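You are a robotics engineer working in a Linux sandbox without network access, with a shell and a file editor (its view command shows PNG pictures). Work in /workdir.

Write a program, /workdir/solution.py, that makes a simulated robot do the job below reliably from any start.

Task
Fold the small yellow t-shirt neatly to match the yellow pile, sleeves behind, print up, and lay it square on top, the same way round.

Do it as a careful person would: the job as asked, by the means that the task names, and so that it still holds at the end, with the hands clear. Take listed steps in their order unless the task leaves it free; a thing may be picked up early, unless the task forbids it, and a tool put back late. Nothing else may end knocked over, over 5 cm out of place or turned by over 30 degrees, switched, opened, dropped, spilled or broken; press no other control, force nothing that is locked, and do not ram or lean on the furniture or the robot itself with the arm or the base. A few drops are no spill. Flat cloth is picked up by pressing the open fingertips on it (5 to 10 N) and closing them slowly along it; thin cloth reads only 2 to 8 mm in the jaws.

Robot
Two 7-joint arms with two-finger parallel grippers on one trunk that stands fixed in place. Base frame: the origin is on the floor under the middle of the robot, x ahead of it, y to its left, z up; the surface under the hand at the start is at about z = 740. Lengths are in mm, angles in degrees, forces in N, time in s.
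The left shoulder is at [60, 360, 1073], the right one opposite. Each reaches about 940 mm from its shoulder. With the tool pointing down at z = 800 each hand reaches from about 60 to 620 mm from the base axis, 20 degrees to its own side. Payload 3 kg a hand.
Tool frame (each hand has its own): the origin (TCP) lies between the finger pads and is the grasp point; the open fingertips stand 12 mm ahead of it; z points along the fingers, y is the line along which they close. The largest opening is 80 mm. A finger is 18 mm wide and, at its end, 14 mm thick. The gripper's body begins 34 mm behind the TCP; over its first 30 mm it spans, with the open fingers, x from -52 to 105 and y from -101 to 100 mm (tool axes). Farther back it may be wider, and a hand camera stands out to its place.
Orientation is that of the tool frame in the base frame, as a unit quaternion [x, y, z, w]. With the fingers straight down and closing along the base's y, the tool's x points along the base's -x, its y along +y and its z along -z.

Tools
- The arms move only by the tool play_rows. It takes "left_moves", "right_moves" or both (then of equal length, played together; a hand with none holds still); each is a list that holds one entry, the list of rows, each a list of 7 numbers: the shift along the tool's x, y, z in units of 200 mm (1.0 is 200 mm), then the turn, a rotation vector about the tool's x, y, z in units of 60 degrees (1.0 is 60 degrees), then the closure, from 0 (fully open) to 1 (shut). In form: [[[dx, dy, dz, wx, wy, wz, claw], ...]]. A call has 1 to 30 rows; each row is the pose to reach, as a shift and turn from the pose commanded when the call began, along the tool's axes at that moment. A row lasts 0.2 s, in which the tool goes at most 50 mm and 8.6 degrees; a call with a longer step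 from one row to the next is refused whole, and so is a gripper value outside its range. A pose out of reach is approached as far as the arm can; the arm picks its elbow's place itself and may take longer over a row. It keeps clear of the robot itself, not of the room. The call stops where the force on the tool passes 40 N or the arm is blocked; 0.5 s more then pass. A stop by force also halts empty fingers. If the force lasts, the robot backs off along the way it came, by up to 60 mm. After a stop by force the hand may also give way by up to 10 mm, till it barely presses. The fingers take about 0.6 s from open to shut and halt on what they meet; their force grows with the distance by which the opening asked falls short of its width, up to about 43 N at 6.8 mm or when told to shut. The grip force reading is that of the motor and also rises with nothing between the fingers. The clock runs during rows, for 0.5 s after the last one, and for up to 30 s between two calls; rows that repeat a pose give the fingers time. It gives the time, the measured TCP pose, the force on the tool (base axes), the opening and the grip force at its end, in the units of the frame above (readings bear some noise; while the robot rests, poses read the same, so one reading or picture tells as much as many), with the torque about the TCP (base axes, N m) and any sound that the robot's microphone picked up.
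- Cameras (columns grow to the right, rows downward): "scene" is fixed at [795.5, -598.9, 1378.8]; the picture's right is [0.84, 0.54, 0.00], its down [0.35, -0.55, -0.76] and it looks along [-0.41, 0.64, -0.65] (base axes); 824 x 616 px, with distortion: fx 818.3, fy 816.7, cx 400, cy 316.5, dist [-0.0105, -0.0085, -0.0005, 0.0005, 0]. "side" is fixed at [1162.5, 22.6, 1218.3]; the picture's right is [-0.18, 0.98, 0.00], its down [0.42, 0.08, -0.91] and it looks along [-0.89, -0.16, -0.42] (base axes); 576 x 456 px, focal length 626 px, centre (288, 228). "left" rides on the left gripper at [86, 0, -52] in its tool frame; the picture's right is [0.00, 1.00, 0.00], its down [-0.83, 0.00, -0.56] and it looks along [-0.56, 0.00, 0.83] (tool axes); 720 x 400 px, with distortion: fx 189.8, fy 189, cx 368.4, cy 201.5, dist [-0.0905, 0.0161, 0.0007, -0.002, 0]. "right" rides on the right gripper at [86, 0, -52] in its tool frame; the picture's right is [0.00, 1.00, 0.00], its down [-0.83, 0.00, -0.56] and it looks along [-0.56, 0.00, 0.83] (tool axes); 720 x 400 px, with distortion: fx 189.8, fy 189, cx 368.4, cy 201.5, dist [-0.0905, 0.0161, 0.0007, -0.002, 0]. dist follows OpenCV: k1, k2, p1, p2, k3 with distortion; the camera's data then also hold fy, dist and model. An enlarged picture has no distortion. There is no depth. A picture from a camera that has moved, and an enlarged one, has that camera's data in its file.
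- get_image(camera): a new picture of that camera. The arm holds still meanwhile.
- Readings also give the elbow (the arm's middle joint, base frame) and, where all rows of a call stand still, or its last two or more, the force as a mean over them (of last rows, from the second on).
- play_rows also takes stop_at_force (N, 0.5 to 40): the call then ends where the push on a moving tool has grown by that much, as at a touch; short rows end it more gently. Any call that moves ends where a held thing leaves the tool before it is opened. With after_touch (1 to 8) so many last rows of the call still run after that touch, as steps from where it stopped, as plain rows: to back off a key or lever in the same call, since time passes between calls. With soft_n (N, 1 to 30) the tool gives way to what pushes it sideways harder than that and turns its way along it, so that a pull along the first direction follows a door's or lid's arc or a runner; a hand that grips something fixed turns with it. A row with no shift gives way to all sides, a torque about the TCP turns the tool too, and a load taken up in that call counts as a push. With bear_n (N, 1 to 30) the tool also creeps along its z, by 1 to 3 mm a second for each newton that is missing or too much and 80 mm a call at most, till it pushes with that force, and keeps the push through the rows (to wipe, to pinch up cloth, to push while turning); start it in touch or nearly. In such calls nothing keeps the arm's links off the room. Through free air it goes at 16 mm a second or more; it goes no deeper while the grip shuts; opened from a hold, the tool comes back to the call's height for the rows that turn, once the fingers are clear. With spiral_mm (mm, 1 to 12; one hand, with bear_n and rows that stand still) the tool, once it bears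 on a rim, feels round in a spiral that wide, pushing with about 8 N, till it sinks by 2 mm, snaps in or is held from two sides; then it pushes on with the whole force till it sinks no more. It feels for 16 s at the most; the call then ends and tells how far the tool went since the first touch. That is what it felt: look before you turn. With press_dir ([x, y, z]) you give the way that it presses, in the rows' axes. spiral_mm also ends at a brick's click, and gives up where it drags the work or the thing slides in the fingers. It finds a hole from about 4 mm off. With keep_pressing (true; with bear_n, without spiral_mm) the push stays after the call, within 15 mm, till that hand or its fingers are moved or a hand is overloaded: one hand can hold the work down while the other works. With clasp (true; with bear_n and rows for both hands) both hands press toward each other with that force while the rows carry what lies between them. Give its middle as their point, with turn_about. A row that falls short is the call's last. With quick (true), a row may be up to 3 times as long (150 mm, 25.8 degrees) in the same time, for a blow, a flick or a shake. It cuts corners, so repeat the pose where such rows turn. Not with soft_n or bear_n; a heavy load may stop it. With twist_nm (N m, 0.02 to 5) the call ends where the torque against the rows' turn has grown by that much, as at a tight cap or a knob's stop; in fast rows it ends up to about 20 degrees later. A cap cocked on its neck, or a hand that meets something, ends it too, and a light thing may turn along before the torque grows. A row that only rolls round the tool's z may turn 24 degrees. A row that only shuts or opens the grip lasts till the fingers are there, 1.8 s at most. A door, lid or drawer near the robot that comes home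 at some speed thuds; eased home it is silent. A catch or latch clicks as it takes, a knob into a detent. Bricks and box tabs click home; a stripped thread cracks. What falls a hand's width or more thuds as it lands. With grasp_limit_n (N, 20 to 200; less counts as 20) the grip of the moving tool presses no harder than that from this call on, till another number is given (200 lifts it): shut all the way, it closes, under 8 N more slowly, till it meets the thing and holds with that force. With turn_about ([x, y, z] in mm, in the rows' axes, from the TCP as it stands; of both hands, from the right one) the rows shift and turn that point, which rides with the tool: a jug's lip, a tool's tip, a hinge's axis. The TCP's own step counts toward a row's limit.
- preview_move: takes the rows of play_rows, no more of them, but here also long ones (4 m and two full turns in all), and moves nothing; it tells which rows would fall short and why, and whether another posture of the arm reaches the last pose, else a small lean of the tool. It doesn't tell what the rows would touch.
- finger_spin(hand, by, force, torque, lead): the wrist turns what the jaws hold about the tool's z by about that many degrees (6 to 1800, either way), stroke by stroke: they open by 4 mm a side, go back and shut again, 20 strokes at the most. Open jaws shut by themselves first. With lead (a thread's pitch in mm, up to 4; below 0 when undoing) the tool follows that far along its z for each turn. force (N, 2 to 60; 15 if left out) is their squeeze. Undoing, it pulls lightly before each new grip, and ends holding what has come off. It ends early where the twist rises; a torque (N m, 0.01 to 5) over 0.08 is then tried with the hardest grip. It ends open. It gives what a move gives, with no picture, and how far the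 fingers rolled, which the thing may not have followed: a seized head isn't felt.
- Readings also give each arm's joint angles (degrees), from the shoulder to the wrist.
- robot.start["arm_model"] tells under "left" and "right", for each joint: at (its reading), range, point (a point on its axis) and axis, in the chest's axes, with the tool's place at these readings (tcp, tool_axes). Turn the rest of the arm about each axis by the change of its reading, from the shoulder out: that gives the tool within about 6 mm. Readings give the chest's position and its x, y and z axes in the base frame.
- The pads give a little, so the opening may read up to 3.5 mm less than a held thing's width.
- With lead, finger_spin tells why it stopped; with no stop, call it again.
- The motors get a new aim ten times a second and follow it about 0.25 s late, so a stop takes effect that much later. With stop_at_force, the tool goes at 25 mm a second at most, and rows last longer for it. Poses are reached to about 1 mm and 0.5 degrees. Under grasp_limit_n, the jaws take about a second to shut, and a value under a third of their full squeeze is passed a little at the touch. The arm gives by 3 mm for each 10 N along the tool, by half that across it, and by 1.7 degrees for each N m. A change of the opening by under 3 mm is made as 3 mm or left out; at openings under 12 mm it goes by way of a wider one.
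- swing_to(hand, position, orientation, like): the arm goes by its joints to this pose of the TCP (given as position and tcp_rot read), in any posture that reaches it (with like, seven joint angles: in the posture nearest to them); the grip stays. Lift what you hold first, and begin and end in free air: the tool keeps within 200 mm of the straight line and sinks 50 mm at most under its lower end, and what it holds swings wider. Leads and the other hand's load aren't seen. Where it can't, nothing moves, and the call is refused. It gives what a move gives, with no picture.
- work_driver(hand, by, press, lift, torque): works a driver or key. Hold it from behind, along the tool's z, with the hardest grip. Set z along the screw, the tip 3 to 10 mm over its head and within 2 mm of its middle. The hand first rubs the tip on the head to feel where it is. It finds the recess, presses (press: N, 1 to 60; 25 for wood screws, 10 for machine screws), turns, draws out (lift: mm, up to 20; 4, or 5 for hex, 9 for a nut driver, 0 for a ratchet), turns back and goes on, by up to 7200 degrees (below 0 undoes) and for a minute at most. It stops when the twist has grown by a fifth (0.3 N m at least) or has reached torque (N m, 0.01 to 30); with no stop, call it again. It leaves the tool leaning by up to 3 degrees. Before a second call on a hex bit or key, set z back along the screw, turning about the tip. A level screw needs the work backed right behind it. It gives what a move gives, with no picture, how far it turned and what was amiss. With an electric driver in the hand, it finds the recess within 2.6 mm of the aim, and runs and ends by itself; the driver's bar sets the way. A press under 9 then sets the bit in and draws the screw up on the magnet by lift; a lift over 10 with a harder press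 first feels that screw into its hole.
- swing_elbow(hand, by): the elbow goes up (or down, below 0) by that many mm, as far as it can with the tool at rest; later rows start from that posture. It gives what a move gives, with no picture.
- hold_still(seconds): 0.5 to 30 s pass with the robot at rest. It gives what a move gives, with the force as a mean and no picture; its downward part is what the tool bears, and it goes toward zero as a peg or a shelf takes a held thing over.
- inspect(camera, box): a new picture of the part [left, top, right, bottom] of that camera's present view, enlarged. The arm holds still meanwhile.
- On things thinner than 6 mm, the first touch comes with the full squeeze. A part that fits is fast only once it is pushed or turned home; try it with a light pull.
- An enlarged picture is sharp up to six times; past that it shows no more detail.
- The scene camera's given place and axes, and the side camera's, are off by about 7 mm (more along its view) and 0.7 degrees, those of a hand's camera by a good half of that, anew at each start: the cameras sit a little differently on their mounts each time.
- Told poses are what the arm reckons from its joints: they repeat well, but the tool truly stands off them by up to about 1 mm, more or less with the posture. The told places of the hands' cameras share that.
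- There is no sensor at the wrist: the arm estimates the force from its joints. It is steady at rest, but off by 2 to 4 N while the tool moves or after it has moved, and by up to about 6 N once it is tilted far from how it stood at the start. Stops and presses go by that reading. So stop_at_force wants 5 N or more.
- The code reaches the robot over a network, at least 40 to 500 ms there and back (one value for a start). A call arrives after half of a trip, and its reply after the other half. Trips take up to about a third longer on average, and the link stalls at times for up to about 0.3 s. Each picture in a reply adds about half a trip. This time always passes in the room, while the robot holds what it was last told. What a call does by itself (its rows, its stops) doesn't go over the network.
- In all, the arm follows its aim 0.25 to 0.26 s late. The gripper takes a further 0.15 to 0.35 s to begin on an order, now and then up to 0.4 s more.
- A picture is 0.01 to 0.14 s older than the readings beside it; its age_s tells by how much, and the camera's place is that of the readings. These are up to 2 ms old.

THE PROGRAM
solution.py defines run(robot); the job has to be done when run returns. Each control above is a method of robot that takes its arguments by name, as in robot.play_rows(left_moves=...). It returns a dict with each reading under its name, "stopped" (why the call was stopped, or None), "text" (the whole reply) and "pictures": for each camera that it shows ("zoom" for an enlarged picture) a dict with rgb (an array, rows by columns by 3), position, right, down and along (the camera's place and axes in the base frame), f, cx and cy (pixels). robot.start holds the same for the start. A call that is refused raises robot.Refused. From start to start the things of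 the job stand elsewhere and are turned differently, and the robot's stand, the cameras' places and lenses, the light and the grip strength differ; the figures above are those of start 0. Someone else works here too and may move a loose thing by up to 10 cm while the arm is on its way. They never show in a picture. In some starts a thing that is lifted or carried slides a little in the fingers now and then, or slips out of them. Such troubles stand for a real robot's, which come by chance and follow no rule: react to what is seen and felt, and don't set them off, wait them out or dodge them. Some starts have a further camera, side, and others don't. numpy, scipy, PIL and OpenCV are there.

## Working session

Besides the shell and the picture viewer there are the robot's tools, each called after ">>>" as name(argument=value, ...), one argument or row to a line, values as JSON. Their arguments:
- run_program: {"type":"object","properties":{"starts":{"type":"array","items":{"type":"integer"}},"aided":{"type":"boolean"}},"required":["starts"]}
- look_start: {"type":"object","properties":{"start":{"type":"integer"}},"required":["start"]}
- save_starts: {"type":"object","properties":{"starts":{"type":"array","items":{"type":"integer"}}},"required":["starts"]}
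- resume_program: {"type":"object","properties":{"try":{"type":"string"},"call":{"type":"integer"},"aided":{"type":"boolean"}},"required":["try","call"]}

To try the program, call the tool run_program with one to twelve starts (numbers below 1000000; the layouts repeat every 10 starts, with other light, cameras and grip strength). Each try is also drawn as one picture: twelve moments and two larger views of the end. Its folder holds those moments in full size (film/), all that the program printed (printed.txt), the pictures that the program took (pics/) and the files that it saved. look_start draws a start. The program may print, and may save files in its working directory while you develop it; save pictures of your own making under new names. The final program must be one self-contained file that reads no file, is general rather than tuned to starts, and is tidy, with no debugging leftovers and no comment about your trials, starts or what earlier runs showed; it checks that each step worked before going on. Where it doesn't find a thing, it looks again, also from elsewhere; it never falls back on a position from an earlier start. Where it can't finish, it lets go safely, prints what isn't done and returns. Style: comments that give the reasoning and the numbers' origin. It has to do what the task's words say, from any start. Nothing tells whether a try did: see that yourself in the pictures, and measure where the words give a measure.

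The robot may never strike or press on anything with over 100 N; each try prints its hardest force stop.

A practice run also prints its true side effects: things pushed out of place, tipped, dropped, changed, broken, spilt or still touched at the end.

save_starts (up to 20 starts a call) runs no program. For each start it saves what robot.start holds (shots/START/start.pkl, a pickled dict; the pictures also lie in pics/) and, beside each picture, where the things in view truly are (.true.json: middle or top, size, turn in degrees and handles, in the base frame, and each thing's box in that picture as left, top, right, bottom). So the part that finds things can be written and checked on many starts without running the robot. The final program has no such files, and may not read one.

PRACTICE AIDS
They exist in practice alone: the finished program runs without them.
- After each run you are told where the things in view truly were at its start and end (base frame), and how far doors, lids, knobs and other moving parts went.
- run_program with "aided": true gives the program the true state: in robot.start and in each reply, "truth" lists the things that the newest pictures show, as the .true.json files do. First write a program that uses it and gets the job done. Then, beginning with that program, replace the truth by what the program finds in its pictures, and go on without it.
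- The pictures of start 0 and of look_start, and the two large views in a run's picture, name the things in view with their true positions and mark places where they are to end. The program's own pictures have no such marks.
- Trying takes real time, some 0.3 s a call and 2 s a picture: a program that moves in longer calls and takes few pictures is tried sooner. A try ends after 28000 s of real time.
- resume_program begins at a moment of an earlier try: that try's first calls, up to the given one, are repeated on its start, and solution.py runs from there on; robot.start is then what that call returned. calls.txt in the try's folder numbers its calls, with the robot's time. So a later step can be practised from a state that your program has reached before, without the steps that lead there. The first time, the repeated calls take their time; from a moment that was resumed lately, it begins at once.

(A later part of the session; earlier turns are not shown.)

View /workdir/w/m.png

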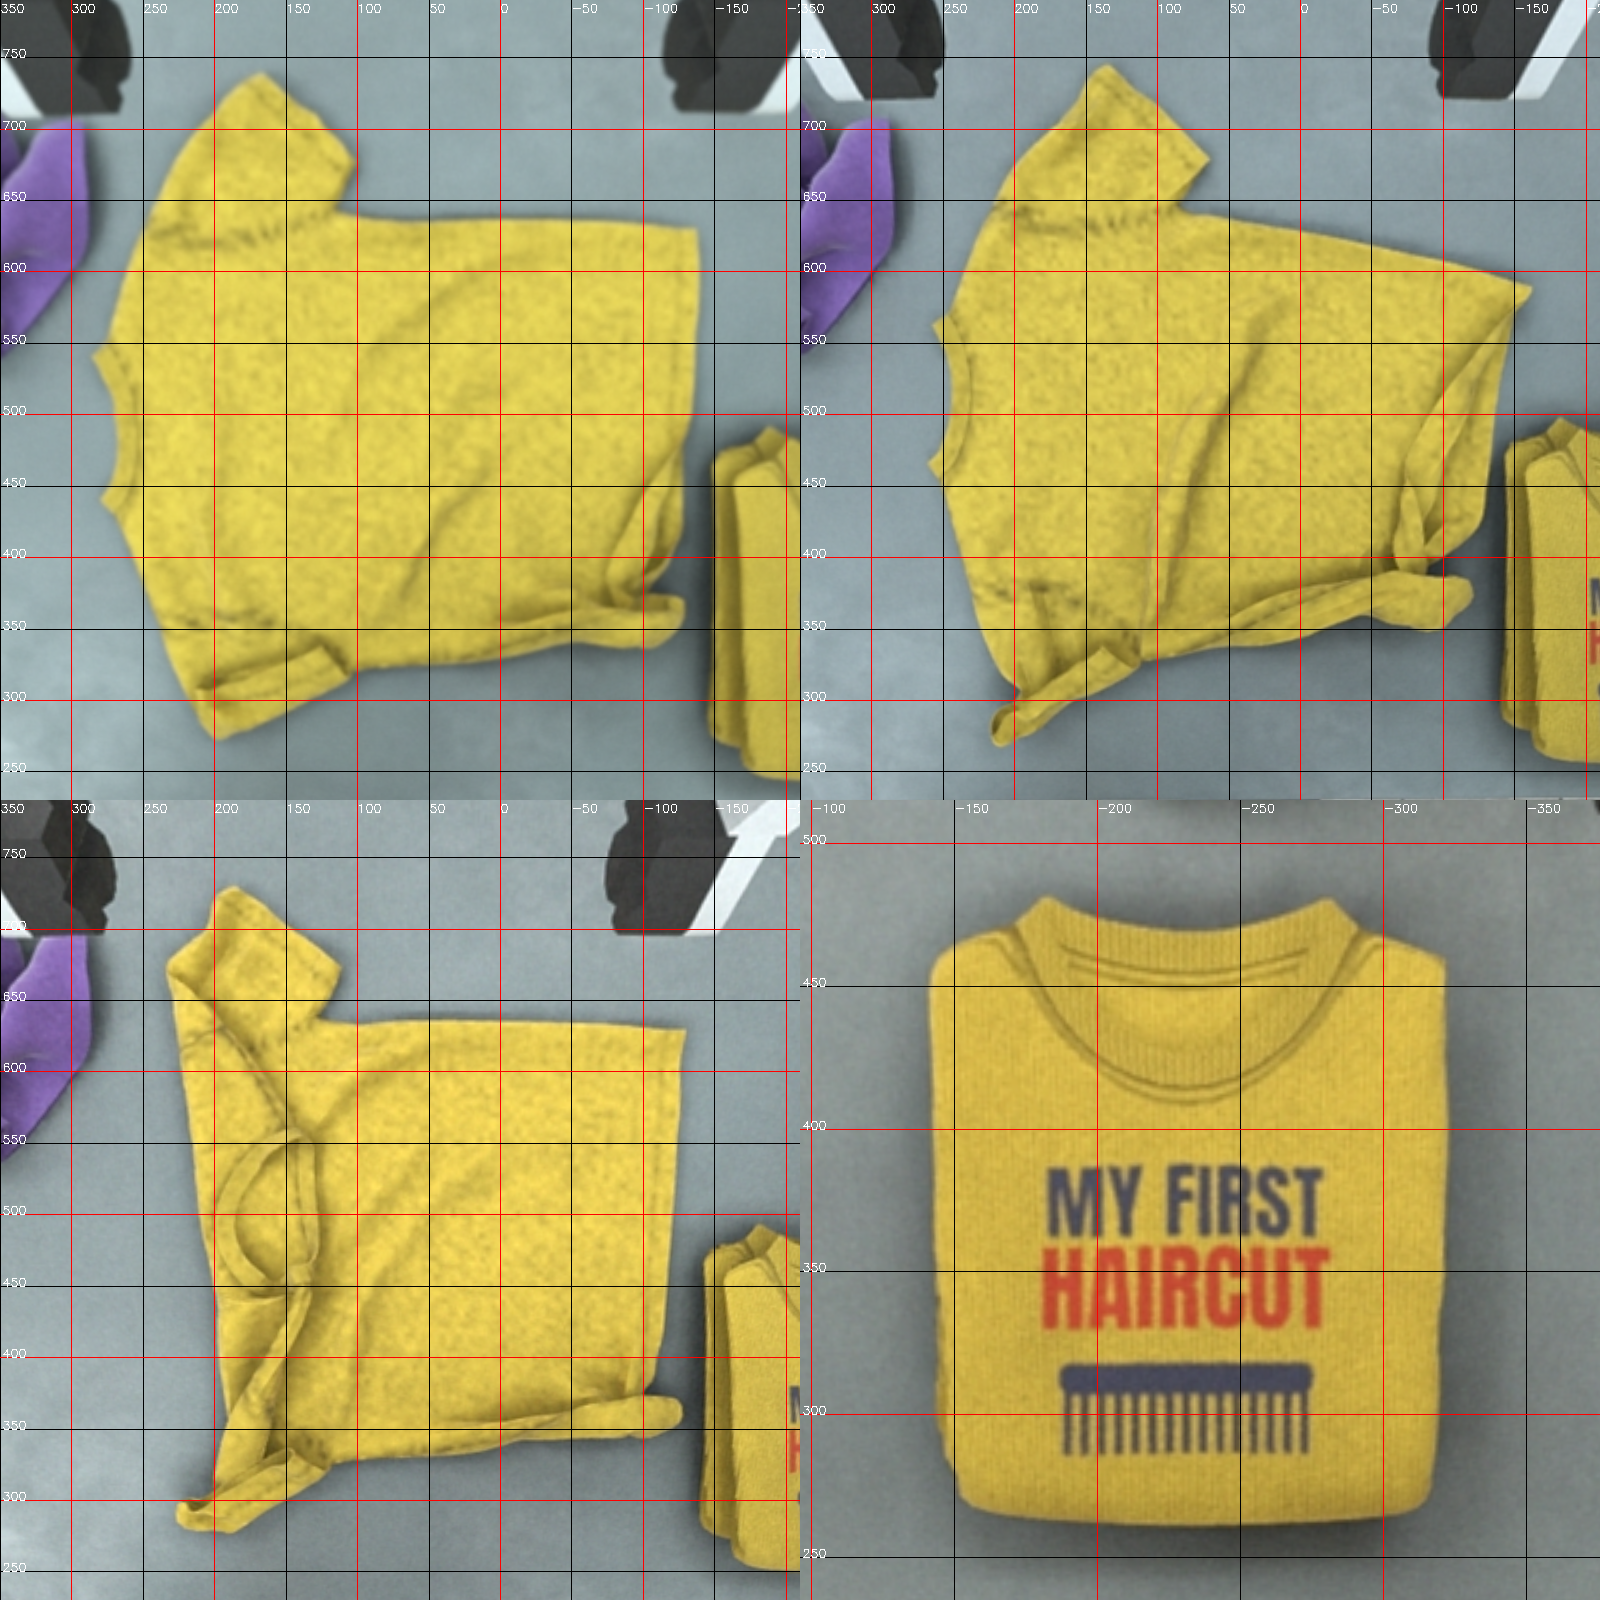

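```bash
cd /workdir; ls; ls dev runs; cat dev/lib3.py
```

```text
dev
pics
runs
shots
solution.py
start0
w
dev:
armfit.py
base0.py
e1.py
e2.py
e3.py
e4.py
e5.py
e6.py
e7.py
lib1.py
lib2.py
lib3.py
mont.py
t1.py
vis.py

runs:
002_start0
003_start0
003_start1
003_start4
003_start7
003_start8
003_start9
004_start0
004_start10
004_start17
004_start19
004_start7
004_start9
005_start0
006_start7
007_start0
007_start10
007_start17
007_start19
007_start20
007_start27
007_start29
007_start30
007_start37
007_start39
007_start7
007_start9
008_start37
009_start40
009_start41
009_start42
009_start43
009_start44
009_start45
009_start46
009_start47
009_start48
009_start49
009_start53
009_start56
010_start37
import numpy as np, cv2, time, os, re
from scipy.spatial.transform import Rotation as Rot
from scipy import ndimage as ndi
from scipy.optimize import least_squares
np.set_printoptions(precision=1, suppress=True, linewidth=200)
_LOG = open('log.txt', 'w')
def log(*a): print(*a, file=_LOG, flush=True)
START = int((re.findall(r'start(\d+)', os.getcwd()) or [0])[-1])

HANDS = ('left', 'right')
OTHER = dict(left='right', right='left')
SIDE = dict(left=1, right=-1)
SHOULDER = dict(left=np.array([60., 360, 1073]), right=np.array([60., -360, 1073]))
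DOWN = np.diag([-1.0, 1.0, -1.0])
TABLE = 740.0
CAM_AT = np.array([86., 0, -52]); CAM_AXES = np.array([[0, 1, 0], [-.826, 0, -.563], [-.563, 0, .826]])
def unit(v): v = np.asarray(v, float); return v / (np.linalg.norm(v) + 1e-9)
def norm(v): return np.linalg.norm(v, axis=-1)
def heading(v): return float(np.degrees(np.arctan2(v[1], v[0])))
def along(a): return np.array([np.cos(np.radians(a)), np.sin(np.radians(a))])
def perp(v): return np.array([-v[1], v[0]])
def wrap(a): return (a + 180) % 360 - 180
def at(xy, h): return np.array([xy[0], xy[1], TABLE + h])
def axes(yaw, lean):
    return (Rot.from_rotvec([lean[1], -lean[0], 0], degrees=True) * Rot.from_euler('z', yaw, degrees=True)).as_matrix() @ DOWN
def wrist(h, p, R):
    z = R[:, 2]; f = np.asarray(p) - 207 * z; d = SHOULDER[h] - f
    return f + 88 * unit(d - (d @ z) * z)
def stretch(h, p, R): return norm(wrist(h, p, R) - SHOULDER[h])
def reaching(h, p, yaw, lean):
    out = unit((p - SHOULDER[h])[:2]); sign = 1 if stretch(h, p, axes(yaw, lean)) > 450 else -1
    for a in range(0, 61):
        if 207 <= stretch(h, p, axes(yaw, lean + sign * a * out)) <= 707: break
    return lean + sign * a * out
def to(xy=None, h=None, yaw=None, lean=None, gap=None):
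    """A way point; what is left out stays."""
    n = np.nan
    return np.array([*((n, n) if xy is None else xy[:2]), n if h is None else TABLE + h, n if yaw is None else yaw,
                     *((n, n) if lean is None else np.zeros(2) + lean), n if gap is None else gap], float)

class Bot:
    def __init__(s, robot):
        s.r = robot; s.last = robot.start if 'left_position' in robot.start and 't' in robot.start else robot.hold_still(seconds=.5)
        s.q = {}; s.R = {}; s.n = 0
        for h in HANDS:
            w = s.last[h + '_width']; p = np.array(s.last[h + '_position'], float)
            s.q[h] = np.array([*p, heading(p - SHOULDER[h]) + SIDE[h] * s.last[h + '_joint angles'][6], 0, 0, 0 if w < 15 else w])
            s.sync(h)
    def sync(s, h):
        R = s.R[h] = Rot.from_quat(s.last[h + '_tcp_rot']).as_matrix(); q = s.q[h] = s.q[h].copy()
        q[:3] = s.last[h + '_position']; q[4:6] = unit(R[:2, 2]) * np.degrees(np.arccos(np.clip(-R[2, 2], -1, 1)))
        q[3] += wrap(heading((axes(0, q[4:6]) @ DOWN).T @ -R[:, 0]) - q[3])
    def xy(s, h): return s.q[h][:2].copy()
    def width(s, h): return s.last[h + '_width']
    def rows(s, h, path):
        return [[float(v) for v in (*(s.R[h].T @ (q[:3] - s.q[h][:3]) / 200), *(Rot.from_matrix(s.R[h].T @ R).as_rotvec(degrees=True) / 60), np.clip(1 - q[6] / 80, 0, 1))] for q, R in path]
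    def plan(s, step=48, turn=8, **goals):
        goals = {h: g if isinstance(g, list) else [g] for h, g in goals.items()}
        cur = {h: s.q[h] for h in goals}; R0 = {h: s.R[h] for h in goals}; paths = {h: [] for h in goals}
        for k in range(max(len(g) for g in goals.values())):
            st = step[min(k, len(step) - 1)] if isinstance(step, list) else step
            nxt = {h: np.where(np.isnan(g[k]), cur[h], g[k]) if k < len(g) else cur[h] for h, g in goals.items()}
            m = int(np.ceil(max(1, *(max(norm((nxt[h] - cur[h])[:3]) / st, norm((nxt[h] - cur[h])[3:6]) / turn) for h in goals))))
            for i in range(1, m + 1):
                q = {h: cur[h] + i / m * (nxt[h] - cur[h]) for h in goals}
                w = {h: Rot.from_matrix(R0[h].T @ axes(q[h][3], reaching(h, q[h][:3], q[h][3], q[h][4:6]))).as_rotvec() for h in goals}
                parts = max(1, int(np.ceil(max(np.degrees(norm(v)) for v in w.values()) / 8.4)))
                for h in goals:
                    for j in range(1, parts + 1):
                        paths[h].append((q[h] - (1 - j / parts) / m * (nxt[h] - cur[h]), R0[h] @ Rot.from_rotvec(j / parts * w[h]).as_matrix()))
                    R0[h] = paths[h][-1][1]
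            cur = nxt
        return paths
    def preview(s, **goals):
        paths = s.plan(step=150, **goals); n = len(next(iter(paths.values()))); pick = np.unique(np.linspace(0, n - 1, min(n, 30)).round().astype(int))
        r = s.r.preview_move(**{h + '_moves': [s.rows(h, [pa[i] for i in pick])] for h, pa in paths.items()})
        log('  preview', {k: v for k, v in r.items() if k != 'pictures'})
    def move(s, step=48, turn=8, kw={}, **goals):
        paths = s.plan(step, turn, **goals); n = len(next(iter(paths.values())))
        for i in range(0, n, 30):
            t = time.time(); t1 = s.last['t']
            s.last = s.r.play_rows(**{h + '_moves': [s.rows(h, pa[i:i + 30])] for h, pa in paths.items()}, **kw)
            off = False
            for h, pa in paths.items():
                s.q[h], s.R[h] = pa[i:i + 30][-1]
                if s.last['stopped'] or norm(s.last[h + '_position'] - s.q[h][:3]) > 12:
                    log('  SHORT', h, s.q[h], [l for l in s.last['text'].split('\n') if not l.startswith(('left_', 'right_', 'chest', 't:', 'left joints', 'right joints'))]); off = True
                    s.sync(h)
            log('t=%.1f (+%.1f, %d rows) real %.0f' % (s.last['t'], s.last['t'] - t1, min(30, n - i), time.time() - t),
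                *[f"{h[0].upper()} {np.round(s.last[h + '_position'], 1)} w{s.last[h + '_width']} F{np.array(s.last[h + '_wrist_force'])}" for h in paths])
            if off: return False
        return True
    def yaw_for(s, h, xy, yaw, sym=180):
        phi = heading(np.asarray(xy)[:2] - SHOULDER[h][:2]); lo, hi = (-195, 105) if h == 'left' else (-105, 195)
        c = [y for y in yaw + sym * np.arange(-4, 5) if lo <= y - phi <= hi] or [phi + wrap(yaw - phi)]
        return min(c, key=lambda y: abs(y - s.q[h][3]) + 0.5 * abs(y - phi))
    def zoom(s, h, pts):
        d = (np.asarray(pts, float) - s.q[h][:3] - s.R[h] @ CAM_AT) @ s.R[h] @ CAM_AXES.T
        u = d[:, :2] / np.maximum(d[:, 2:], 30); r2 = np.minimum((u * u).sum(1, keepdims=True), 6)
        u = np.array([368, 201]) + 190 * u * (1 - .09 * r2 + .016 * r2 * r2)
        lo, hi = np.clip(u.min(0), 0, [680, 360]), np.clip(u.max(0), 40, [720, 400])
        r = s.r.inspect(camera=h, box=[int(v) for v in (*lo, *hi)])
        s.T = None
        for th in r.get('truth', []) or []:
            if 'small' in th['name']: s.T = th; log('   truth', th['own_corners'], th['neck'], 'open', th['lies_open'], 'top', th['top_z'], {k: v for k, v in th.items() if k in ('size', 'centre', 'yaw')})
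        return r['pictures']['zoom']
    def save(s, name, rgb):
        s.n += 1; cv2.imwrite('v%02d_%s.jpg' % (s.n, name), np.ascontiguousarray(rgb[..., ::-1]))
    def film(s, name, cam='side'):
        try: s.save(name, s.r.get_image(camera=cam)['pictures'][cam]['rgb'])
        except s.r.Refused: pass

def project(p, X):
    d = np.asarray(X, float) - p['position']; z = d @ p['along']; zz = np.maximum(z, 1e-3)
    x = d @ p['right'] / zz; y = d @ p['down'] / zz; ok = z > 1
    if p.get('dist') is not None:
        k1, k2, p1, p2, k3 = p['dist']; r2 = x * x + y * y; ok = ok & (r2 < 6); g = 1 + r2 * (k1 + r2 * (k2 + r2 * k3))
        x, y = x * g + 2 * p1 * x * y + p2 * (r2 + 2 * x * x), y * g + p1 * (r2 + 2 * y * y) + 2 * p2 * x * y
    return np.where(ok[..., None], np.stack([p['f'] * x + p['cx'], p.get('fy', p['f']) * y + p['cy']], -1), -1e4)
class Top:
    """A picture laid on a level plane; rows run along -x, columns along -y."""
    def __init__(s, pic, centre, half=400, h=3, mm=1.5):
        s.mm = mm; s.o = np.asarray(centre, float)[:2] + half; n = int(2 * half / mm); s.pic = pic
        s.XY = s.xy(np.stack(np.mgrid[:n, :n], -1))
        uv = project(pic, np.dstack([s.XY, np.full((n, n), TABLE + h)])).astype(np.float32)
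        s.rgb = cv2.remap(pic['rgb'], uv[..., 0] - .5, uv[..., 1] - .5, cv2.INTER_LINEAR)
        s.draw = s.rgb.copy()
    def xy(s, rc): return s.o - s.mm * np.asarray(rc)
    def px(s, xy): return tuple(int(round(v)) for v in ((s.o - np.asarray(xy)[:2]) / s.mm)[::-1])
    def mark(s, xy, col=(255, 0, 255), r=3): cv2.circle(s.draw, s.px(xy), r, col, -1)
    def line(s, a, b, col=(255, 0, 255)): cv2.line(s.draw, s.px(a), s.px(b), col, 1)
    def poly(s, P, col=(255, 0, 255)):
        for a, c in zip(P, np.roll(P, -1, 0)): s.line(a, c, col)
    def yellow(s):
        r, g, b = np.moveaxis(cv2.GaussianBlur(s.rgb, (0, 0), .8).astype(float), -1, 0); t = r + g + b + 20
        return ((np.minimum(r, g) - b) / t > .19) | (((r - g) / t > .2) & (g > b))
    def shirt(s, pile):
        m = s.yellow(); d = s.XY - pile[0]; u = along(pile[1])
        m &= ~((abs(d @ u) < 135) & (abs(d @ perp(u)) < 112))
        m = ndi.binary_opening(m, iterations=1)
        lab, n = ndi.label(m); m = lab == 1 + np.argmax(np.bincount(lab.ravel())[1:])
        return ndi.binary_fill_holes(m)
    def truth(s, T):
        if T:
            for c, col in zip(T['own_corners'] + [T['neck']], [(255, 0, 0)] * 2 + [(0, 0, 255)] * 2 + [(0, 255, 0)]): s.mark(c, col)
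def view_pose(xy, height, yaw):
    lean = -25 * along(yaw); p = at(np.asarray(xy)[:2] - 30 * along(yaw), height) - axes(yaw, lean) @ CAM_AT
    return to(p, p[2] - TABLE, yaw, lean, 80)
def view(b, h, xy, half=300, height=330, yaw=0, plane=3, **others):
    b.move(**{h: view_pose(xy, height, yaw)}, **others)
    return snap(b, h, xy, half, plane)
def snap(b, h, xy, half=300, plane=3):
    pic = b.zoom(h, [at(np.asarray(xy)[:2] + half * along(a), plane) for a in range(0, 360, 30)])
    t = Top(pic, xy, half + 50, plane, 1.5 if half > 200 else 1); t.truth(b.T); return t
def pinch(b, spots, gap=55, h0=12.8, force=7, tries=2):
    """spots: hand -> (xy, yaw[, lean])."""
    for k in range(tries):
        b.move(step=[48, 30, 6], **{h: [to(s[0], 80, s[1], s[2] if len(s) > 2 else 0, gap), to(h=h0 + 8), to(h=h0 - k)] for h, s in spots.items()})
        dz = {h: np.clip((b.last[h + '_wrist_force'][2] - force) * .3, -1.5, 7) for h in spots}
        b.move(step=8, **{h: [to(h=h0 - k + dz[h]), to(gap=0), to(h=h0 + 15)] for h in spots})
        spots = {h: s for h, s in spots.items() if b.width(h) < 1.2}
        if not spots: return True
        log('EMPTY', spots)
    return False
HALF = np.array([(0, 0), (-13, 48), (-3, 55), (22, 135), (80, 250), (163, 208), (150, 156), (390, 156), (390, 0)], float)
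def dense(poly, step=6):
    return np.concatenate([np.linspace(a, c, max(2, int(norm(c - a) / step)), endpoint=False) for a, c in zip(poly, np.roll(poly, -1, 0))])
OUTLINE = np.concatenate([HALF, HALF[-2:0:-1] * [1, -1]])
class Frame:
    def __init__(s, o, a): s.o = np.array(o, float); s.a = a; s.u = along(a); s.v = perp(s.u)
    def __call__(s, u, v): return s.o + np.multiply.outer(u, s.u) + np.multiply.outer(v, s.v)
    def inv(s, P): d = np.asarray(P)[..., :2] - s.o; return np.stack([d @ s.u, d @ s.v], -1)
def fit(top, mask, poly, inits):
    sd = (ndi.distance_transform_edt(~mask) - ndi.distance_transform_edt(mask)) * top.mm; D = dense(poly)
    def res(q): return ndi.map_coordinates(sd, ((top.o - Frame(q[:2], q[2])(*D.T)) / top.mm).T, order=1, mode='nearest')
    best = min((least_squares(res, q, loss='soft_l1', f_scale=4) for q in inits), key=lambda r: r.cost)
    F = Frame(best.x[:2], best.x[2]); log('fit', best.x, 'mean', np.abs(best.fun).mean())
    top.poly(F(*poly.T))
    return F
def span(top, mask, F, u, w=8):
    Q = F.inv(top.XY[mask]); v = Q[abs(Q[:, 0] - u) < w, 1]
    return np.percentile(v, [.5, 99.5])
```

```bash
cd /workdir; cat dev/e6.py; echo ------------; cat dev/e5.py
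```

```text
def run(robot):
    b = Bot(robot); pile = (np.array([375., -236]), -1.); PF = Frame(*pile)
    mid = np.array([530., 75]); t = snap(b, 'left', mid, 290); m = t.shirt(pile)
    F = Frame((500, 266), -92)
    U = dict(left=45, right=368)
    edge = {h: span(t, m, F, u)[1] for h, u in U.items()}; log(edge)
    yaw = dict(left=-92, right=88)
    pinch(b, {h: (F(U[h], edge[h] - 6), yaw[h]) for h in HANDS}, 50, 13.5)
    S = Frame(np.array([500., 55]) + 215 * along(70), -110); d = -S.v
    G = {}
    for h in HANDS:
        W = dict(left=186, right=170)[h]; P = lambda s: S(U[h], W / 2 - s)
        G[h] = [to(F(U[h], edge[h] - 120), 300), to(P(170), 350, yaw[h] - 18), to(P(120), 300), to(P(-105), 140), to(P(0), 165), to(P(90), 100, lean=-10 * d), to(P(130), 48), to(P(W - 20), 38, lean=-20 * d),
                to(gap=40), to(P(W + 20), 38), to(P(W + 20), 120, lean=0)]
    b.move(step=30, **G)
    park = to((450, -330), 330, 0, 0)
    t = view(b, 'left', (500, 75), 250, 400, right=park); m = t.shirt(pile)
    STRIP = np.array([(0, 0), (-13, 48), (-3, 55), (8, 92), (390, 85), (390, -85), (8, -92), (-3, -55), (-13, -48)], float)
    F = fit(t, m, STRIP, [(*S.o, S.a)]); t.poly(S(*STRIP.T), (0, 255, 255)); b.save('strip', t.draw); b.film('side')
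    uf = 208; lo, hi = span(t, m, F, uf); log('width', hi - lo)
    sp = dict(left=(F(uf, lo + 20), F.a + 90, 14 * F.v), right=(F(uf, hi - 20), F.a + 270, -14 * F.v))
    b.move(left=to(sp['left'][0] + [-30, 150], 200, sp['left'][1], sp['left'][2]), right=to(sp['right'][0] + [60, -200], 200, sp['right'][1], sp['right'][2]))
    pinch(b, sp, 50, 16)
    half = (hi - lo) / 2 - 20; c0 = F(uf, (lo + hi) / 2); a0 = (F.a + 270) % 360; a1 = PF.a + 90
    G = {h: [] for h in HANDS}
    def add(c, a, hh, gap=None):
        for h in HANDS: G[h].append(to(c + SIDE[h] * half * along(a), hh, sp[h][1] + a - a0, -14 * SIDE[h] * along(a), gap))
    add(c0, a0, 130); add(c0, a0 - 15, 270); c1 = PF(130, 0)
    for k in (.25, .5, .75, 1): add(c0 + k * (c1 - c0), a0 - 15 + k * (a1 - a0 + 15), 295)
    b.move(step=35, **G); b.film('side'); b.film('scene', 'scene'); G = {h: [] for h in HANDS}
    for u, hh in [(135, 275), (110, 243), (0, 140), (-95, 78)]: add(PF(u, 0), a1, hh)
    add(PF(-95, 0), a1, 74); add(PF(-95, 0), a1, 74, 45); add(PF(-115, 0), a1, 74); add(PF(-115, 0), a1, 160)
    b.move(step=22, **G)
    t = view(b, 'right', pile[0], 170, 330, plane=65, left=to((450, 330), 330, 0, 0)); b.save('end', t.draw); b.film('side'); b.film('scene', 'scene')
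------------
VAR = dict(zip([0, 7, 9, 10, 17, 19, 20, 27, 29, 30, 37, 39], [
    ('two', 25, 'T1'), ('two', -8, 'T1'), ('sleeve', 25, 'T1'), ('sleeve', -8, 'T1'), ('hem', -8, 'T1'), ('two', 25, 'hang'),
    ('two', -8, 'T2'), ('two', 10, 'hang'), ('hem', 25, 'T1'), ('two', 10, 'T2'), ('two', -20, 'T1'), ('two', 25, 'T2')]))
def run(robot):
    mode, vh, tr = VAR[START]; log(START, mode, vh, tr)
    b = Bot(robot); T = [t for t in robot.start['truth'] if 'small' in t['name']][0]; c = np.array(T['centre'][:2]); pile = pile_of(robot)
    y0 = pile[0][1] + 171
    P = lambda x, y, h: np.array([x, y + y0, TABLE + h])
    b.move(step=[48, 30, 48, 48], right=[(at(c, 150), 0, 0.3), (at(c, 75),), (None, None, 1), (at(c, 330),)], left=[(P(560, 420, 330), 0)] * 4)
    b.move(right=[(P(620, 200, 370),), (P(620, -130, 90),)], left=[(P(560, 500, 400), 0), (P(600, 220, 330), (0, -25))])
    t = snap(b, 'left', P(620, 80, 0)); tip, inw = far_tip(t, t.shirt(pile), b.p['right'])
    g = tip + 22 * inw
    pinch(b, dict(left=(g, b.yaw_for('left', g, heading(inw)))), 65)
    b.move(right=[(None, None, 0), (P(560, -330, 330), (0, -25)), (P(500, -480, 330),), (P(500, -480, 330),), (P(600, -100, 330),)],
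           left=[(None,), (P(620, 100, 350),), (P(600, -30, 600), 0), (P(600, -90, 540),), (P(600, 330, 200),)])
    t = snap(b, 'right', P(620, 50, 0)); tip, inw = far_tip(t, t.shirt(pile), b.p['left'])
    g = tip + 22 * inw
    pinch(b, dict(right=(g, b.yaw_for('right', g, heading(inw)))), 65)
    Y = {h: b.yaw_for(h, (600, 100), 90) for h in HANDS}; Y = dict(left=-60, right=60)
    b.move(left=[(P(700, 340, 340), 0), (P(720, 385, 330),), (P(380, 420, 40),), (None, None, 0), (P(420, 420, 150),), (P(540, 260, 360), (0, -25))],
           right=[(P(700, -80, 340), 0), (P(720, -70, 330),), (P(380, -30, 60),), (None,), (None,), (P(400, -60, 75),)])
    t = snap(b, 'left', P(500, 180, 0), 330); b.save('diag', t.draw); C = np.array(b.T['own_corners'])[:, :2]
    S2 = C[2:][np.argmax(C[2:, 0])]; Q = t.XY[t.yellow()]; inw = unit(Q[np.linalg.norm(Q - S2, axis=1) < 45].mean(0) - S2)
    S2 = extreme(t, t.yellow(), S2, -inw, 30); g = S2 + 22 * inw
    pinch(b, dict(left=(g, b.yaw_for('left', g, heading(inw)))), 60)
    # side lay, toward the robot
    ys, yh = 262, -32
    b.move(left=[(P(600, 200, 300),), (P(700, ys, 540), b.yaw_for('left', (600, 300), 90 - 10)), (P(830, ys, 490),)], right=[(P(450, -40, 250),), (P(700, yh, 445), 35), (P(830, yh, 395),)], hold=2)
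    robot.get_image(camera='scene')
    b.move(step=32, left=[(P(385, ys, 120),), (P(305, ys, 35),), (None, None, .3), (P(285, ys, 110),)], right=[(P(385, yh, 50),), (P(375, yh, 35),), (None, None, .3), (P(365, yh, 110),)])
    mid = P(530, 140, 0)[:2]; park = (P(450, -250, 330), 0)
    t = view(b, 'left', mid, 290, 430, yaw=0, right=park); m = t.shirt(pile)
    F = fit(t, m, OUTLINE, [(*(mid + [0, 200]), -90)]); b.save('flat', t.draw)
    W = 92
    def flap(sg):
        # sg: side (+v or -v)
        out = sg * F.v
        up = extreme(t, m, F(80, sg * 250), unit(out - .3 * F.u)); lo = extreme(t, m, F(163, sg * 208), unit(out + 1.5 * F.u), 45)
        gs = F.inv((up + lo) / 2) - [0, sg * 12]; gh = F.inv(extreme(t, m, F(390, sg * 156), unit(out + F.u))) - [16, sg * 10]
        ends = dict(left=(gs, np.array([gs[0], sg * 2 * W - gs[1]])), right=(gh, np.array([gh[0] - 4, sg * (vh + 10)])))
        log('flap', ends)
        groups = dict(two=[HANDS], sleeve=[('left',), ('right',)], hem=[('right',), ('left',)])[mode]
        for hs in groups:
            if len(hs) == 1:
                o = OTHER[hs[0]]
                if b.p[o][2] < TABLE + 300 or o == 'left': b.move(**{o: park if o == 'right' else (P(450, 480, 330), 0)})
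            Y = {h: b.yaw_for(h, F(*ends[h][0]), F.a) for h in hs}
            pinch(b, {h: (F(*ends[h][0]), Y[h]) for h in hs}, 42)
            G = {}
            for h in hs:
                a, z = ends[h]; r = abs(a[1] - z[1]) / 2; G[h] = []
                for th in (30, 60, 90, 120, 150, 180):
                    k = (1 - np.cos(np.radians(th))) / 2
                    G[h].append((at(F(*(a + k * (z - a))), 20 + 8 * k + .62 * r * np.sin(np.radians(th))),))
                G[h] += [(None, None, .5), (at(F(*(z - [0, sg * 25])), 28),), (at(F(*(z - [0, sg * 30])), 110),)]
            b.move(step=25, **G)
    flap(1); t1 = view(b, 'left', mid, 290, 430, yaw=0, right=park); b.save('flap1', t1.draw)
    flap(-1); t = view(b, 'left', mid, 250, 400, yaw=0, right=park); m = t.shirt(pile)
    STRIP = np.array([(0, 0), (-13, 48), (-3, 55), (8, 92), (390, 78 + vh / 2), (390, -78 - vh / 2), (8, -92), (-3, -55), (-13, -48)], float)
    F = fit(t, m, STRIP, [(*F.o, F.a)]); b.save('strip', t.draw)
    PF = Frame(pile[0], pile[1])
    def both_at_collar(u, op):
        sg = 1 if F.v[0] < 0 else -1
        sp = dict(left=(F(u, sg * 72), (b.yaw_for('left', F.o, F.a + 90, 180), 0)), right=(F(u, -sg * 72), (b.yaw_for('right', F.o, F.a + 90), 0)))
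        sp['left'] = (sp['left'][0], (wrap(F.a + 90), 14)); sp['right'] = (sp['right'][0], (wrap(F.a + 90) + 180, 4))
        b.move(left=(at(sp['left'][0] + [-60, 120], 200), sp['left'][1]), right=(at(sp['right'][0] + [30, -200], 200), sp['right'][1]))
        pinch(b, sp, op, 15)
        return sp
    def carry2(h1, path):
        # turn the pair of hands onto the pile's axes
        c0 = (b.p['left'] + b.p['right'])[:2] / 2; a0 = heading(b.p['left'] - b.p['right']) % 360; a1 = (PF.a + 90) % 360; c1 = PF(path[0][0], 0)
        G = {h: [] for h in HANDS}; e0 = dict(b.e)
        def add(c, a, hh, claw=None):
            for h, sg in (('left', 1), ('right', -1)): G[h].append((at(c + sg * 73 * along(a), hh), (e0[h][0] + a - a0, 12 if a != a0 else e0[h][1]), claw))
        add(c0 + F.u * 120, a0, h1)
        for k in (.25, .5, .75, 1): add(c0 + F.u * 120 + k * (c1 - c0 - F.u * 120), a0 + k * (a1 - a0), h1 + 50 * k)
        b.move(step=35, hold=4, **G); robot.get_image(camera='scene'); robot.get_image(camera='side'); G = {h: [] for h in HANDS}
        for u, hh in path: add(PF(u, 0), a1, hh + 42)
        add(PF(path[-1][0], 0), a1, path[-1][1] + 42, .4); add(PF(path[-1][0] + 5, 0), a1, 150)
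        b.move(step=22, **G)
    if tr == 'hang':
        both_at_collar(22, 50); carry2(410, [(85, 385), (55, 365), (-115, 205), (-60, 150), (30, 75), (88, 28)])
    else:
        g = F(374, 0); b.move(left=(P(450, 480, 330), 0))
        Y = b.yaw_for('right', g, F.a + 90); pinch(b, dict(right=(g, Y)), 48, 14)
        G = []
        for th in (30, 60, 90, 120, 150, 180):
            k = (1 - np.cos(np.radians(th))) / 2; G.append((at(F(374 - k * 335, 0), 20 + 16 * k + 100 * np.sin(np.radians(th))),))
        b.move(step=28, right=G + [(None, None, .5), (at(F(15, 0), 36),), (at(F(10, 0), 120),), park])
        t = view(b, 'left', F(110, 0), 180, 300, yaw=0); b.save('half', t.draw)
        if tr == 'T2':
            both_at_collar(26, 60); carry2(240, [(-140, 205), (-100, 175), (90, 30)])
        else:
            g = F(20, 0); Y = b.yaw_for('left', g, F.a + 90); pinch(b, dict(left=(g, Y)), 64, 16)
            Y1 = Y + wrap(PF.a - F.a - 180)
            b.move(step=35, hold=4, left=[(at(F(140, 0), 240),), (at(PF(-140, 0), 290), Y1)], right=[(P(400, -450, 330),)] * 2); robot.get_image(camera='scene'); robot.get_image(camera='side')
            b.move(step=22, left=[(at(PF(-140, 0), 250),), (at(PF(-100, 0), 217),), (at(PF(90, 0), 72),), (None, None, .4), (at(PF(95, 0), 150),)])
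    t = view(b, 'right', pile[0], 170, 300, yaw=0, left=(P(450, 330, 330), 0)); b.save('end', t.draw)
```

```bash
cd /workdir; cat dev/e7.py; echo ------; cat dev/vis.py; echo -----; cat dev/mont.py; echo ----; cat dev/armfit.py | head -80; ls runs/009_start40 runs/009_start40/pics; ls runs/007_start37/pics
```

```text
import pickle
def run(robot):
    b = Bot(robot); rng = np.random.default_rng(START); out = []
    T = max((t for t in robot.start['truth'] if 'folded' in t['name']), key=lambda t: t['centre'][2]); pile = np.array(T['centre'][:2])
    b.move(left=view_pose((520, 260), 520, 0), right=view_pose((520, -200), 520, 0))
    for h in HANDS: robot.get_image(camera=h)
    h = 'right' if pile[1] < 100 else 'left'
    view(b, h, pile, 200, 360, plane=42, **{OTHER[h]: to((450, -SIDE[h] * 400), 330, 0, 0)})
    b.move(left=to((480, 300), 300, -45, 0, 0), right=to((480, -300), 300, 45, 0, 0))
    def ask(tag, **goals):
        paths = b.plan(step=100, **goals); n = len(next(iter(paths.values()))); pick = np.unique(np.linspace(0, n - 1, min(n, 12)).round().astype(int))
        try: r = robot.preview_move(**{h + '_moves': [b.rows(h, [pa[i] for i in pick])] for h, pa in paths.items()})
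        except robot.Refused as e: r = dict(text='REFUSED ' + str(e))
        out.append((tag, {h: [pa[i] for i in pick] for h, pa in paths.items()}, {k: v for k, v in r.items() if k not in ('pictures', 'truth')}))
        pickle.dump(out, open('prev.pkl', 'wb'))
    t0 = time.time()
    while time.time() - t0 < 200:
        if rng.random() < .35:
            h = 'right'; xy = (rng.uniform(230, 380), rng.uniform(-380, -100)); 
            ask('near', right=[to(xy, 200, rng.uniform(50, 130), rng.uniform(-25, 25, 2)), to(h=rng.choice([15, 70]))])
        else:
            c = np.array([rng.uniform(350, 700), rng.uniform(-280, 350)]); hh = rng.uniform(15, 450) if rng.random() < .6 else 15
            bis = (heading(c - SHOULDER['left'][:2]) + heading(c - SHOULDER['right'][:2])) / 2; lam = bis + 90 + rng.uniform(-100, 100)
            d = rng.uniform(60, 85) if rng.random() < .6 else rng.uniform(85, 200); L = rng.uniform(0, 22); G = {}
            for h in HANDS:
                p = c + SIDE[h] * d * along(lam); ideal = c + SIDE[h] * 220 * along(bis + 90)
                G[h] = [to(ideal, hh, lam - (180 if h == 'left' else 0), -L * SIDE[h] * along(lam)), to(c + SIDE[h] * (d + 120) * along((2 * lam + bis + 90) / 3)), to(p)]
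            ask('pair', **G)
    log(len(out))
    # real moves, for the elbow's habits
    J = []
    for xy, hh in [((400, -250), 300), ((330, -300), 250), ((290, -306), 200), ((280, -306), 160), ((450, -100), 300), ((600, 0), 300), ((500, 100), 400)]:
        b.move(right=to(xy, hh, 89, 0), left=to((450, 450), 330)); J.append({k: v for k, v in b.last.items() if k not in ('pictures', 'truth')})
        log(b.last['right_joint angles'], b.last['right_elbow'])
    pickle.dump(J, open('joints.pkl', 'wb'))
------
import numpy as np,cv2,json,pickle
def load(f):
    p=json.load(open(f.replace('.png','.json'))); p={k:(np.array(v) if isinstance(v,list) else v) for k,v in p.items()}
    p['rgb']=cv2.imread(f)[...,::-1].copy(); return p
def project(p,X):
    d=np.asarray(X,float)-p['position']; z=d@p['along']; zz=np.maximum(z,1e-3)
    x=d@p['right']/zz; y=d@p['down']/zz
    ok=z>1
    if p.get('dist') is not None:
        k1,k2,p1,p2,k3=p['dist']; r2=x*x+y*y; ok=ok&(r2<6); g=1+r2*(k1+r2*(k2+r2*k3))
        x,y=x*g+2*p1*x*y+p2*(r2+2*x*x),y*g+p1*(r2+2*y*y)+2*p2*x*y
    return np.where(ok[...,None],np.stack([p['f']*x+p['cx'],p.get('fy',p['f'])*y+p['cy']],-1),-1e4)
def ortho(p,z=740,x0=150,x1=900,y0=-600,y1=1000,s=2):
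    X,Y=np.meshgrid(np.arange(x1,x0,-s),np.arange(y1,y0,-s),indexing='ij')
    uv=project(p,np.stack([X,Y,np.full(X.shape,z)],-1)).astype(np.float32)
    return cv2.remap(p['rgb'],uv[...,0]-.5,uv[...,1]-.5,cv2.INTER_LINEAR)
-----
import sys,cv2,numpy as np,os
def mont(files,out,cols=3,w=640):
    ims=[]
    for f in files:
        im=cv2.imread(f) if isinstance(f,str) else f
        im=cv2.resize(im,(w,int(im.shape[0]*w/im.shape[1])),interpolation=cv2.INTER_AREA if im.shape[1]>w else cv2.INTER_CUBIC)
        if isinstance(f,str): cv2.putText(im,'/'.join(f.split('/')[-3:]).replace('pics/','').replace('.png',''),(4,16),0,0.5,(0,0,255),2)
        ims.append(im)
    rows=[]
    for i in range(0,len(ims),cols):
        r=ims[i:i+cols]; h=max(x.shape[0] for x in r)
        r=[np.pad(x,((0,h-x.shape[0]),(0,0),(0,0))) for x in r]
        r+= [np.zeros((h,w,3),np.uint8)]*(cols-len(r))
        rows.append(np.hstack(r))
    cv2.imwrite(out,np.vstack(rows))
if __name__=='__main__':
    mont(sys.argv[3:],'/workdir/w/m.png',int(sys.argv[1]),int(sys.argv[2]))
----
import pickle,glob,collections,re,numpy as np
np.set_printoptions(precision=1,suppress=True,linewidth=200)
D=[]
for f in glob.glob('/workdir/runs/009_*/prev.pkl'): D+=pickle.load(open(f,'rb'))
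SH=dict(left=np.array([60.,360,1073]),right=np.array([60.,-360,1073]))
def unit(v): return v/np.linalg.norm(v)
def skel(h,p,R):
    z=R[:,2]; f=p-207*z; d=SH[h]-f; w=f+88*unit(d-(d@z)*z)
    d=w-SH[h]; L=np.linalg.norm(d); a=(326.6**2-392.8**2+L*L)/(2*L); up=unit(np.array([0,0,1.])-d[2]*d/L/L)
    e=SH[h]+a*d/L+np.sqrt(max(326.6**2-a*a,0))*up
    return e,w,f,L
def pts(h,p,R):
    e,w,f,L=skel(h,p,R); z=R[:,2]
    lin=lambda a,b,n: a+np.linspace(0,1,n)[:,None]*(b-a)
    return dict(fore=lin(e,w,12),wrist=lin(w,f,3),hand=lin(f-40*z,p-110*z,4),body=lin(p-65*z-70*R[:,1],p-65*z+70*R[:,1],5))
X=[];Y=[];N=[]
for tag,P,r in D:
    t=r['text']
    if t.startswith('REF'): continue
    bad={}
    for m in re.finditer(r'(left|right) hand would fall short: row ([\d, ]+) \(row (\d+): ([^;]*);',t): bad[m[1]]=(int(m[3])-1,m[4])
    n=len(next(iter(P.values()))); first=min([v[0] for v in bad.values()]+[n]); why=[v[1] for v in bad.values() if v[0]==first]
    if tag=='pair':
        for i in range(max(0,min(first,n-1)-1),min(first+1,n)):
            y=i==first
            if y and not any('other arm' in w for w in why): continue
            A=pts('left',P['left'][i][0][:3],P['left'][i][1]);B=pts('right',P['right'][i][0][:3],P['right'][i][1])
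            X.append({(a,b):np.linalg.norm(A[a][:,None]-B[b][None],axis=-1).min() for a in A for b in B});Y.append(y)
    for h in P:
        for i in range(max(0,min(first,n-1)-1),min(first+1,n)):
            w=bad[h][1] if h in bad and bad[h][0]==i else 'ok'
            if i==first and w=='ok' or 'other arm' in w: continue
            q,R=P[h][i]; e,wr,f,L=skel(h,q[:3],R); N.append((w,L,h,q,wr,f,R))
Y=np.array(Y); keys=list(X[0]); M=np.array([[x[k] for k in keys] for x in X])
print(len(Y),Y.sum())
for j,k in enumerate(keys): print(k,np.percentile(M[~Y,j],[0,.3,1,3]))
names=['fore','wrist','hand','body']
from scipy.optimize import differential_evolution
def cl(r): return (M-np.array([r[names.index(a)]+r[names.index(b)] for a,b in keys])).min(1)
o=differential_evolution(lambda r:np.logaddexp(0,cl(r)*np.where(Y,1,-1)/5).clip(0,5).sum(),[(20,110)]*4,seed=0); print(o.x,o.fun)
c=cl(o.x)
for lo in range(-40,70,10): m=(c>=lo)&(c<lo+10); print(lo,m.sum(),Y[m].sum())
print((c>=70).sum(),Y[c>=70].sum())
for lo in range(120,420,20):
    s=[re.sub(r' at its end.*|the arm ','',n[0]) for n in N if lo<=n[1]<lo+20]; print(lo,dict(collections.Counter(s)))
for n in N:
    if n[0]!='ok' and n[1]>240: print(n[0][:30],round(n[1]),n[2],n[3].round(),n[4].round())
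runs/009_start40:
calls.txt
film
film.png
joints.pkl
log.txt
pics
prev.pkl
printed.txt
solution.py

runs/009_start40/pics:
000_left.json
000_left.png
000_right.json
000_right.png
000_scene.json
000_scene.png
000_side.json
000_side.png
002_left.json
002_left.png
003_right.json
003_right.png
005_zoom.json
005_zoom.png
000_left.json
000_left.png
000_right.json
000_right.png
000_scene.json
000_scene.png
000_side.json
000_side.png
005_zoom.json
005_zoom.png
012_zoom.json
012_zoom.png
019_zoom.json
019_zoom.png
025_scene.json
025_scene.png
029_zoom.json
029_zoom.png
037_zoom.json
037_zoom.png
045_zoom.json
045_zoom.png
054_zoom.json
054_zoom.png
059_scene.json
059_scene.png
060_side.json
060_side.png
063_zoom.json
063_zoom.png
```

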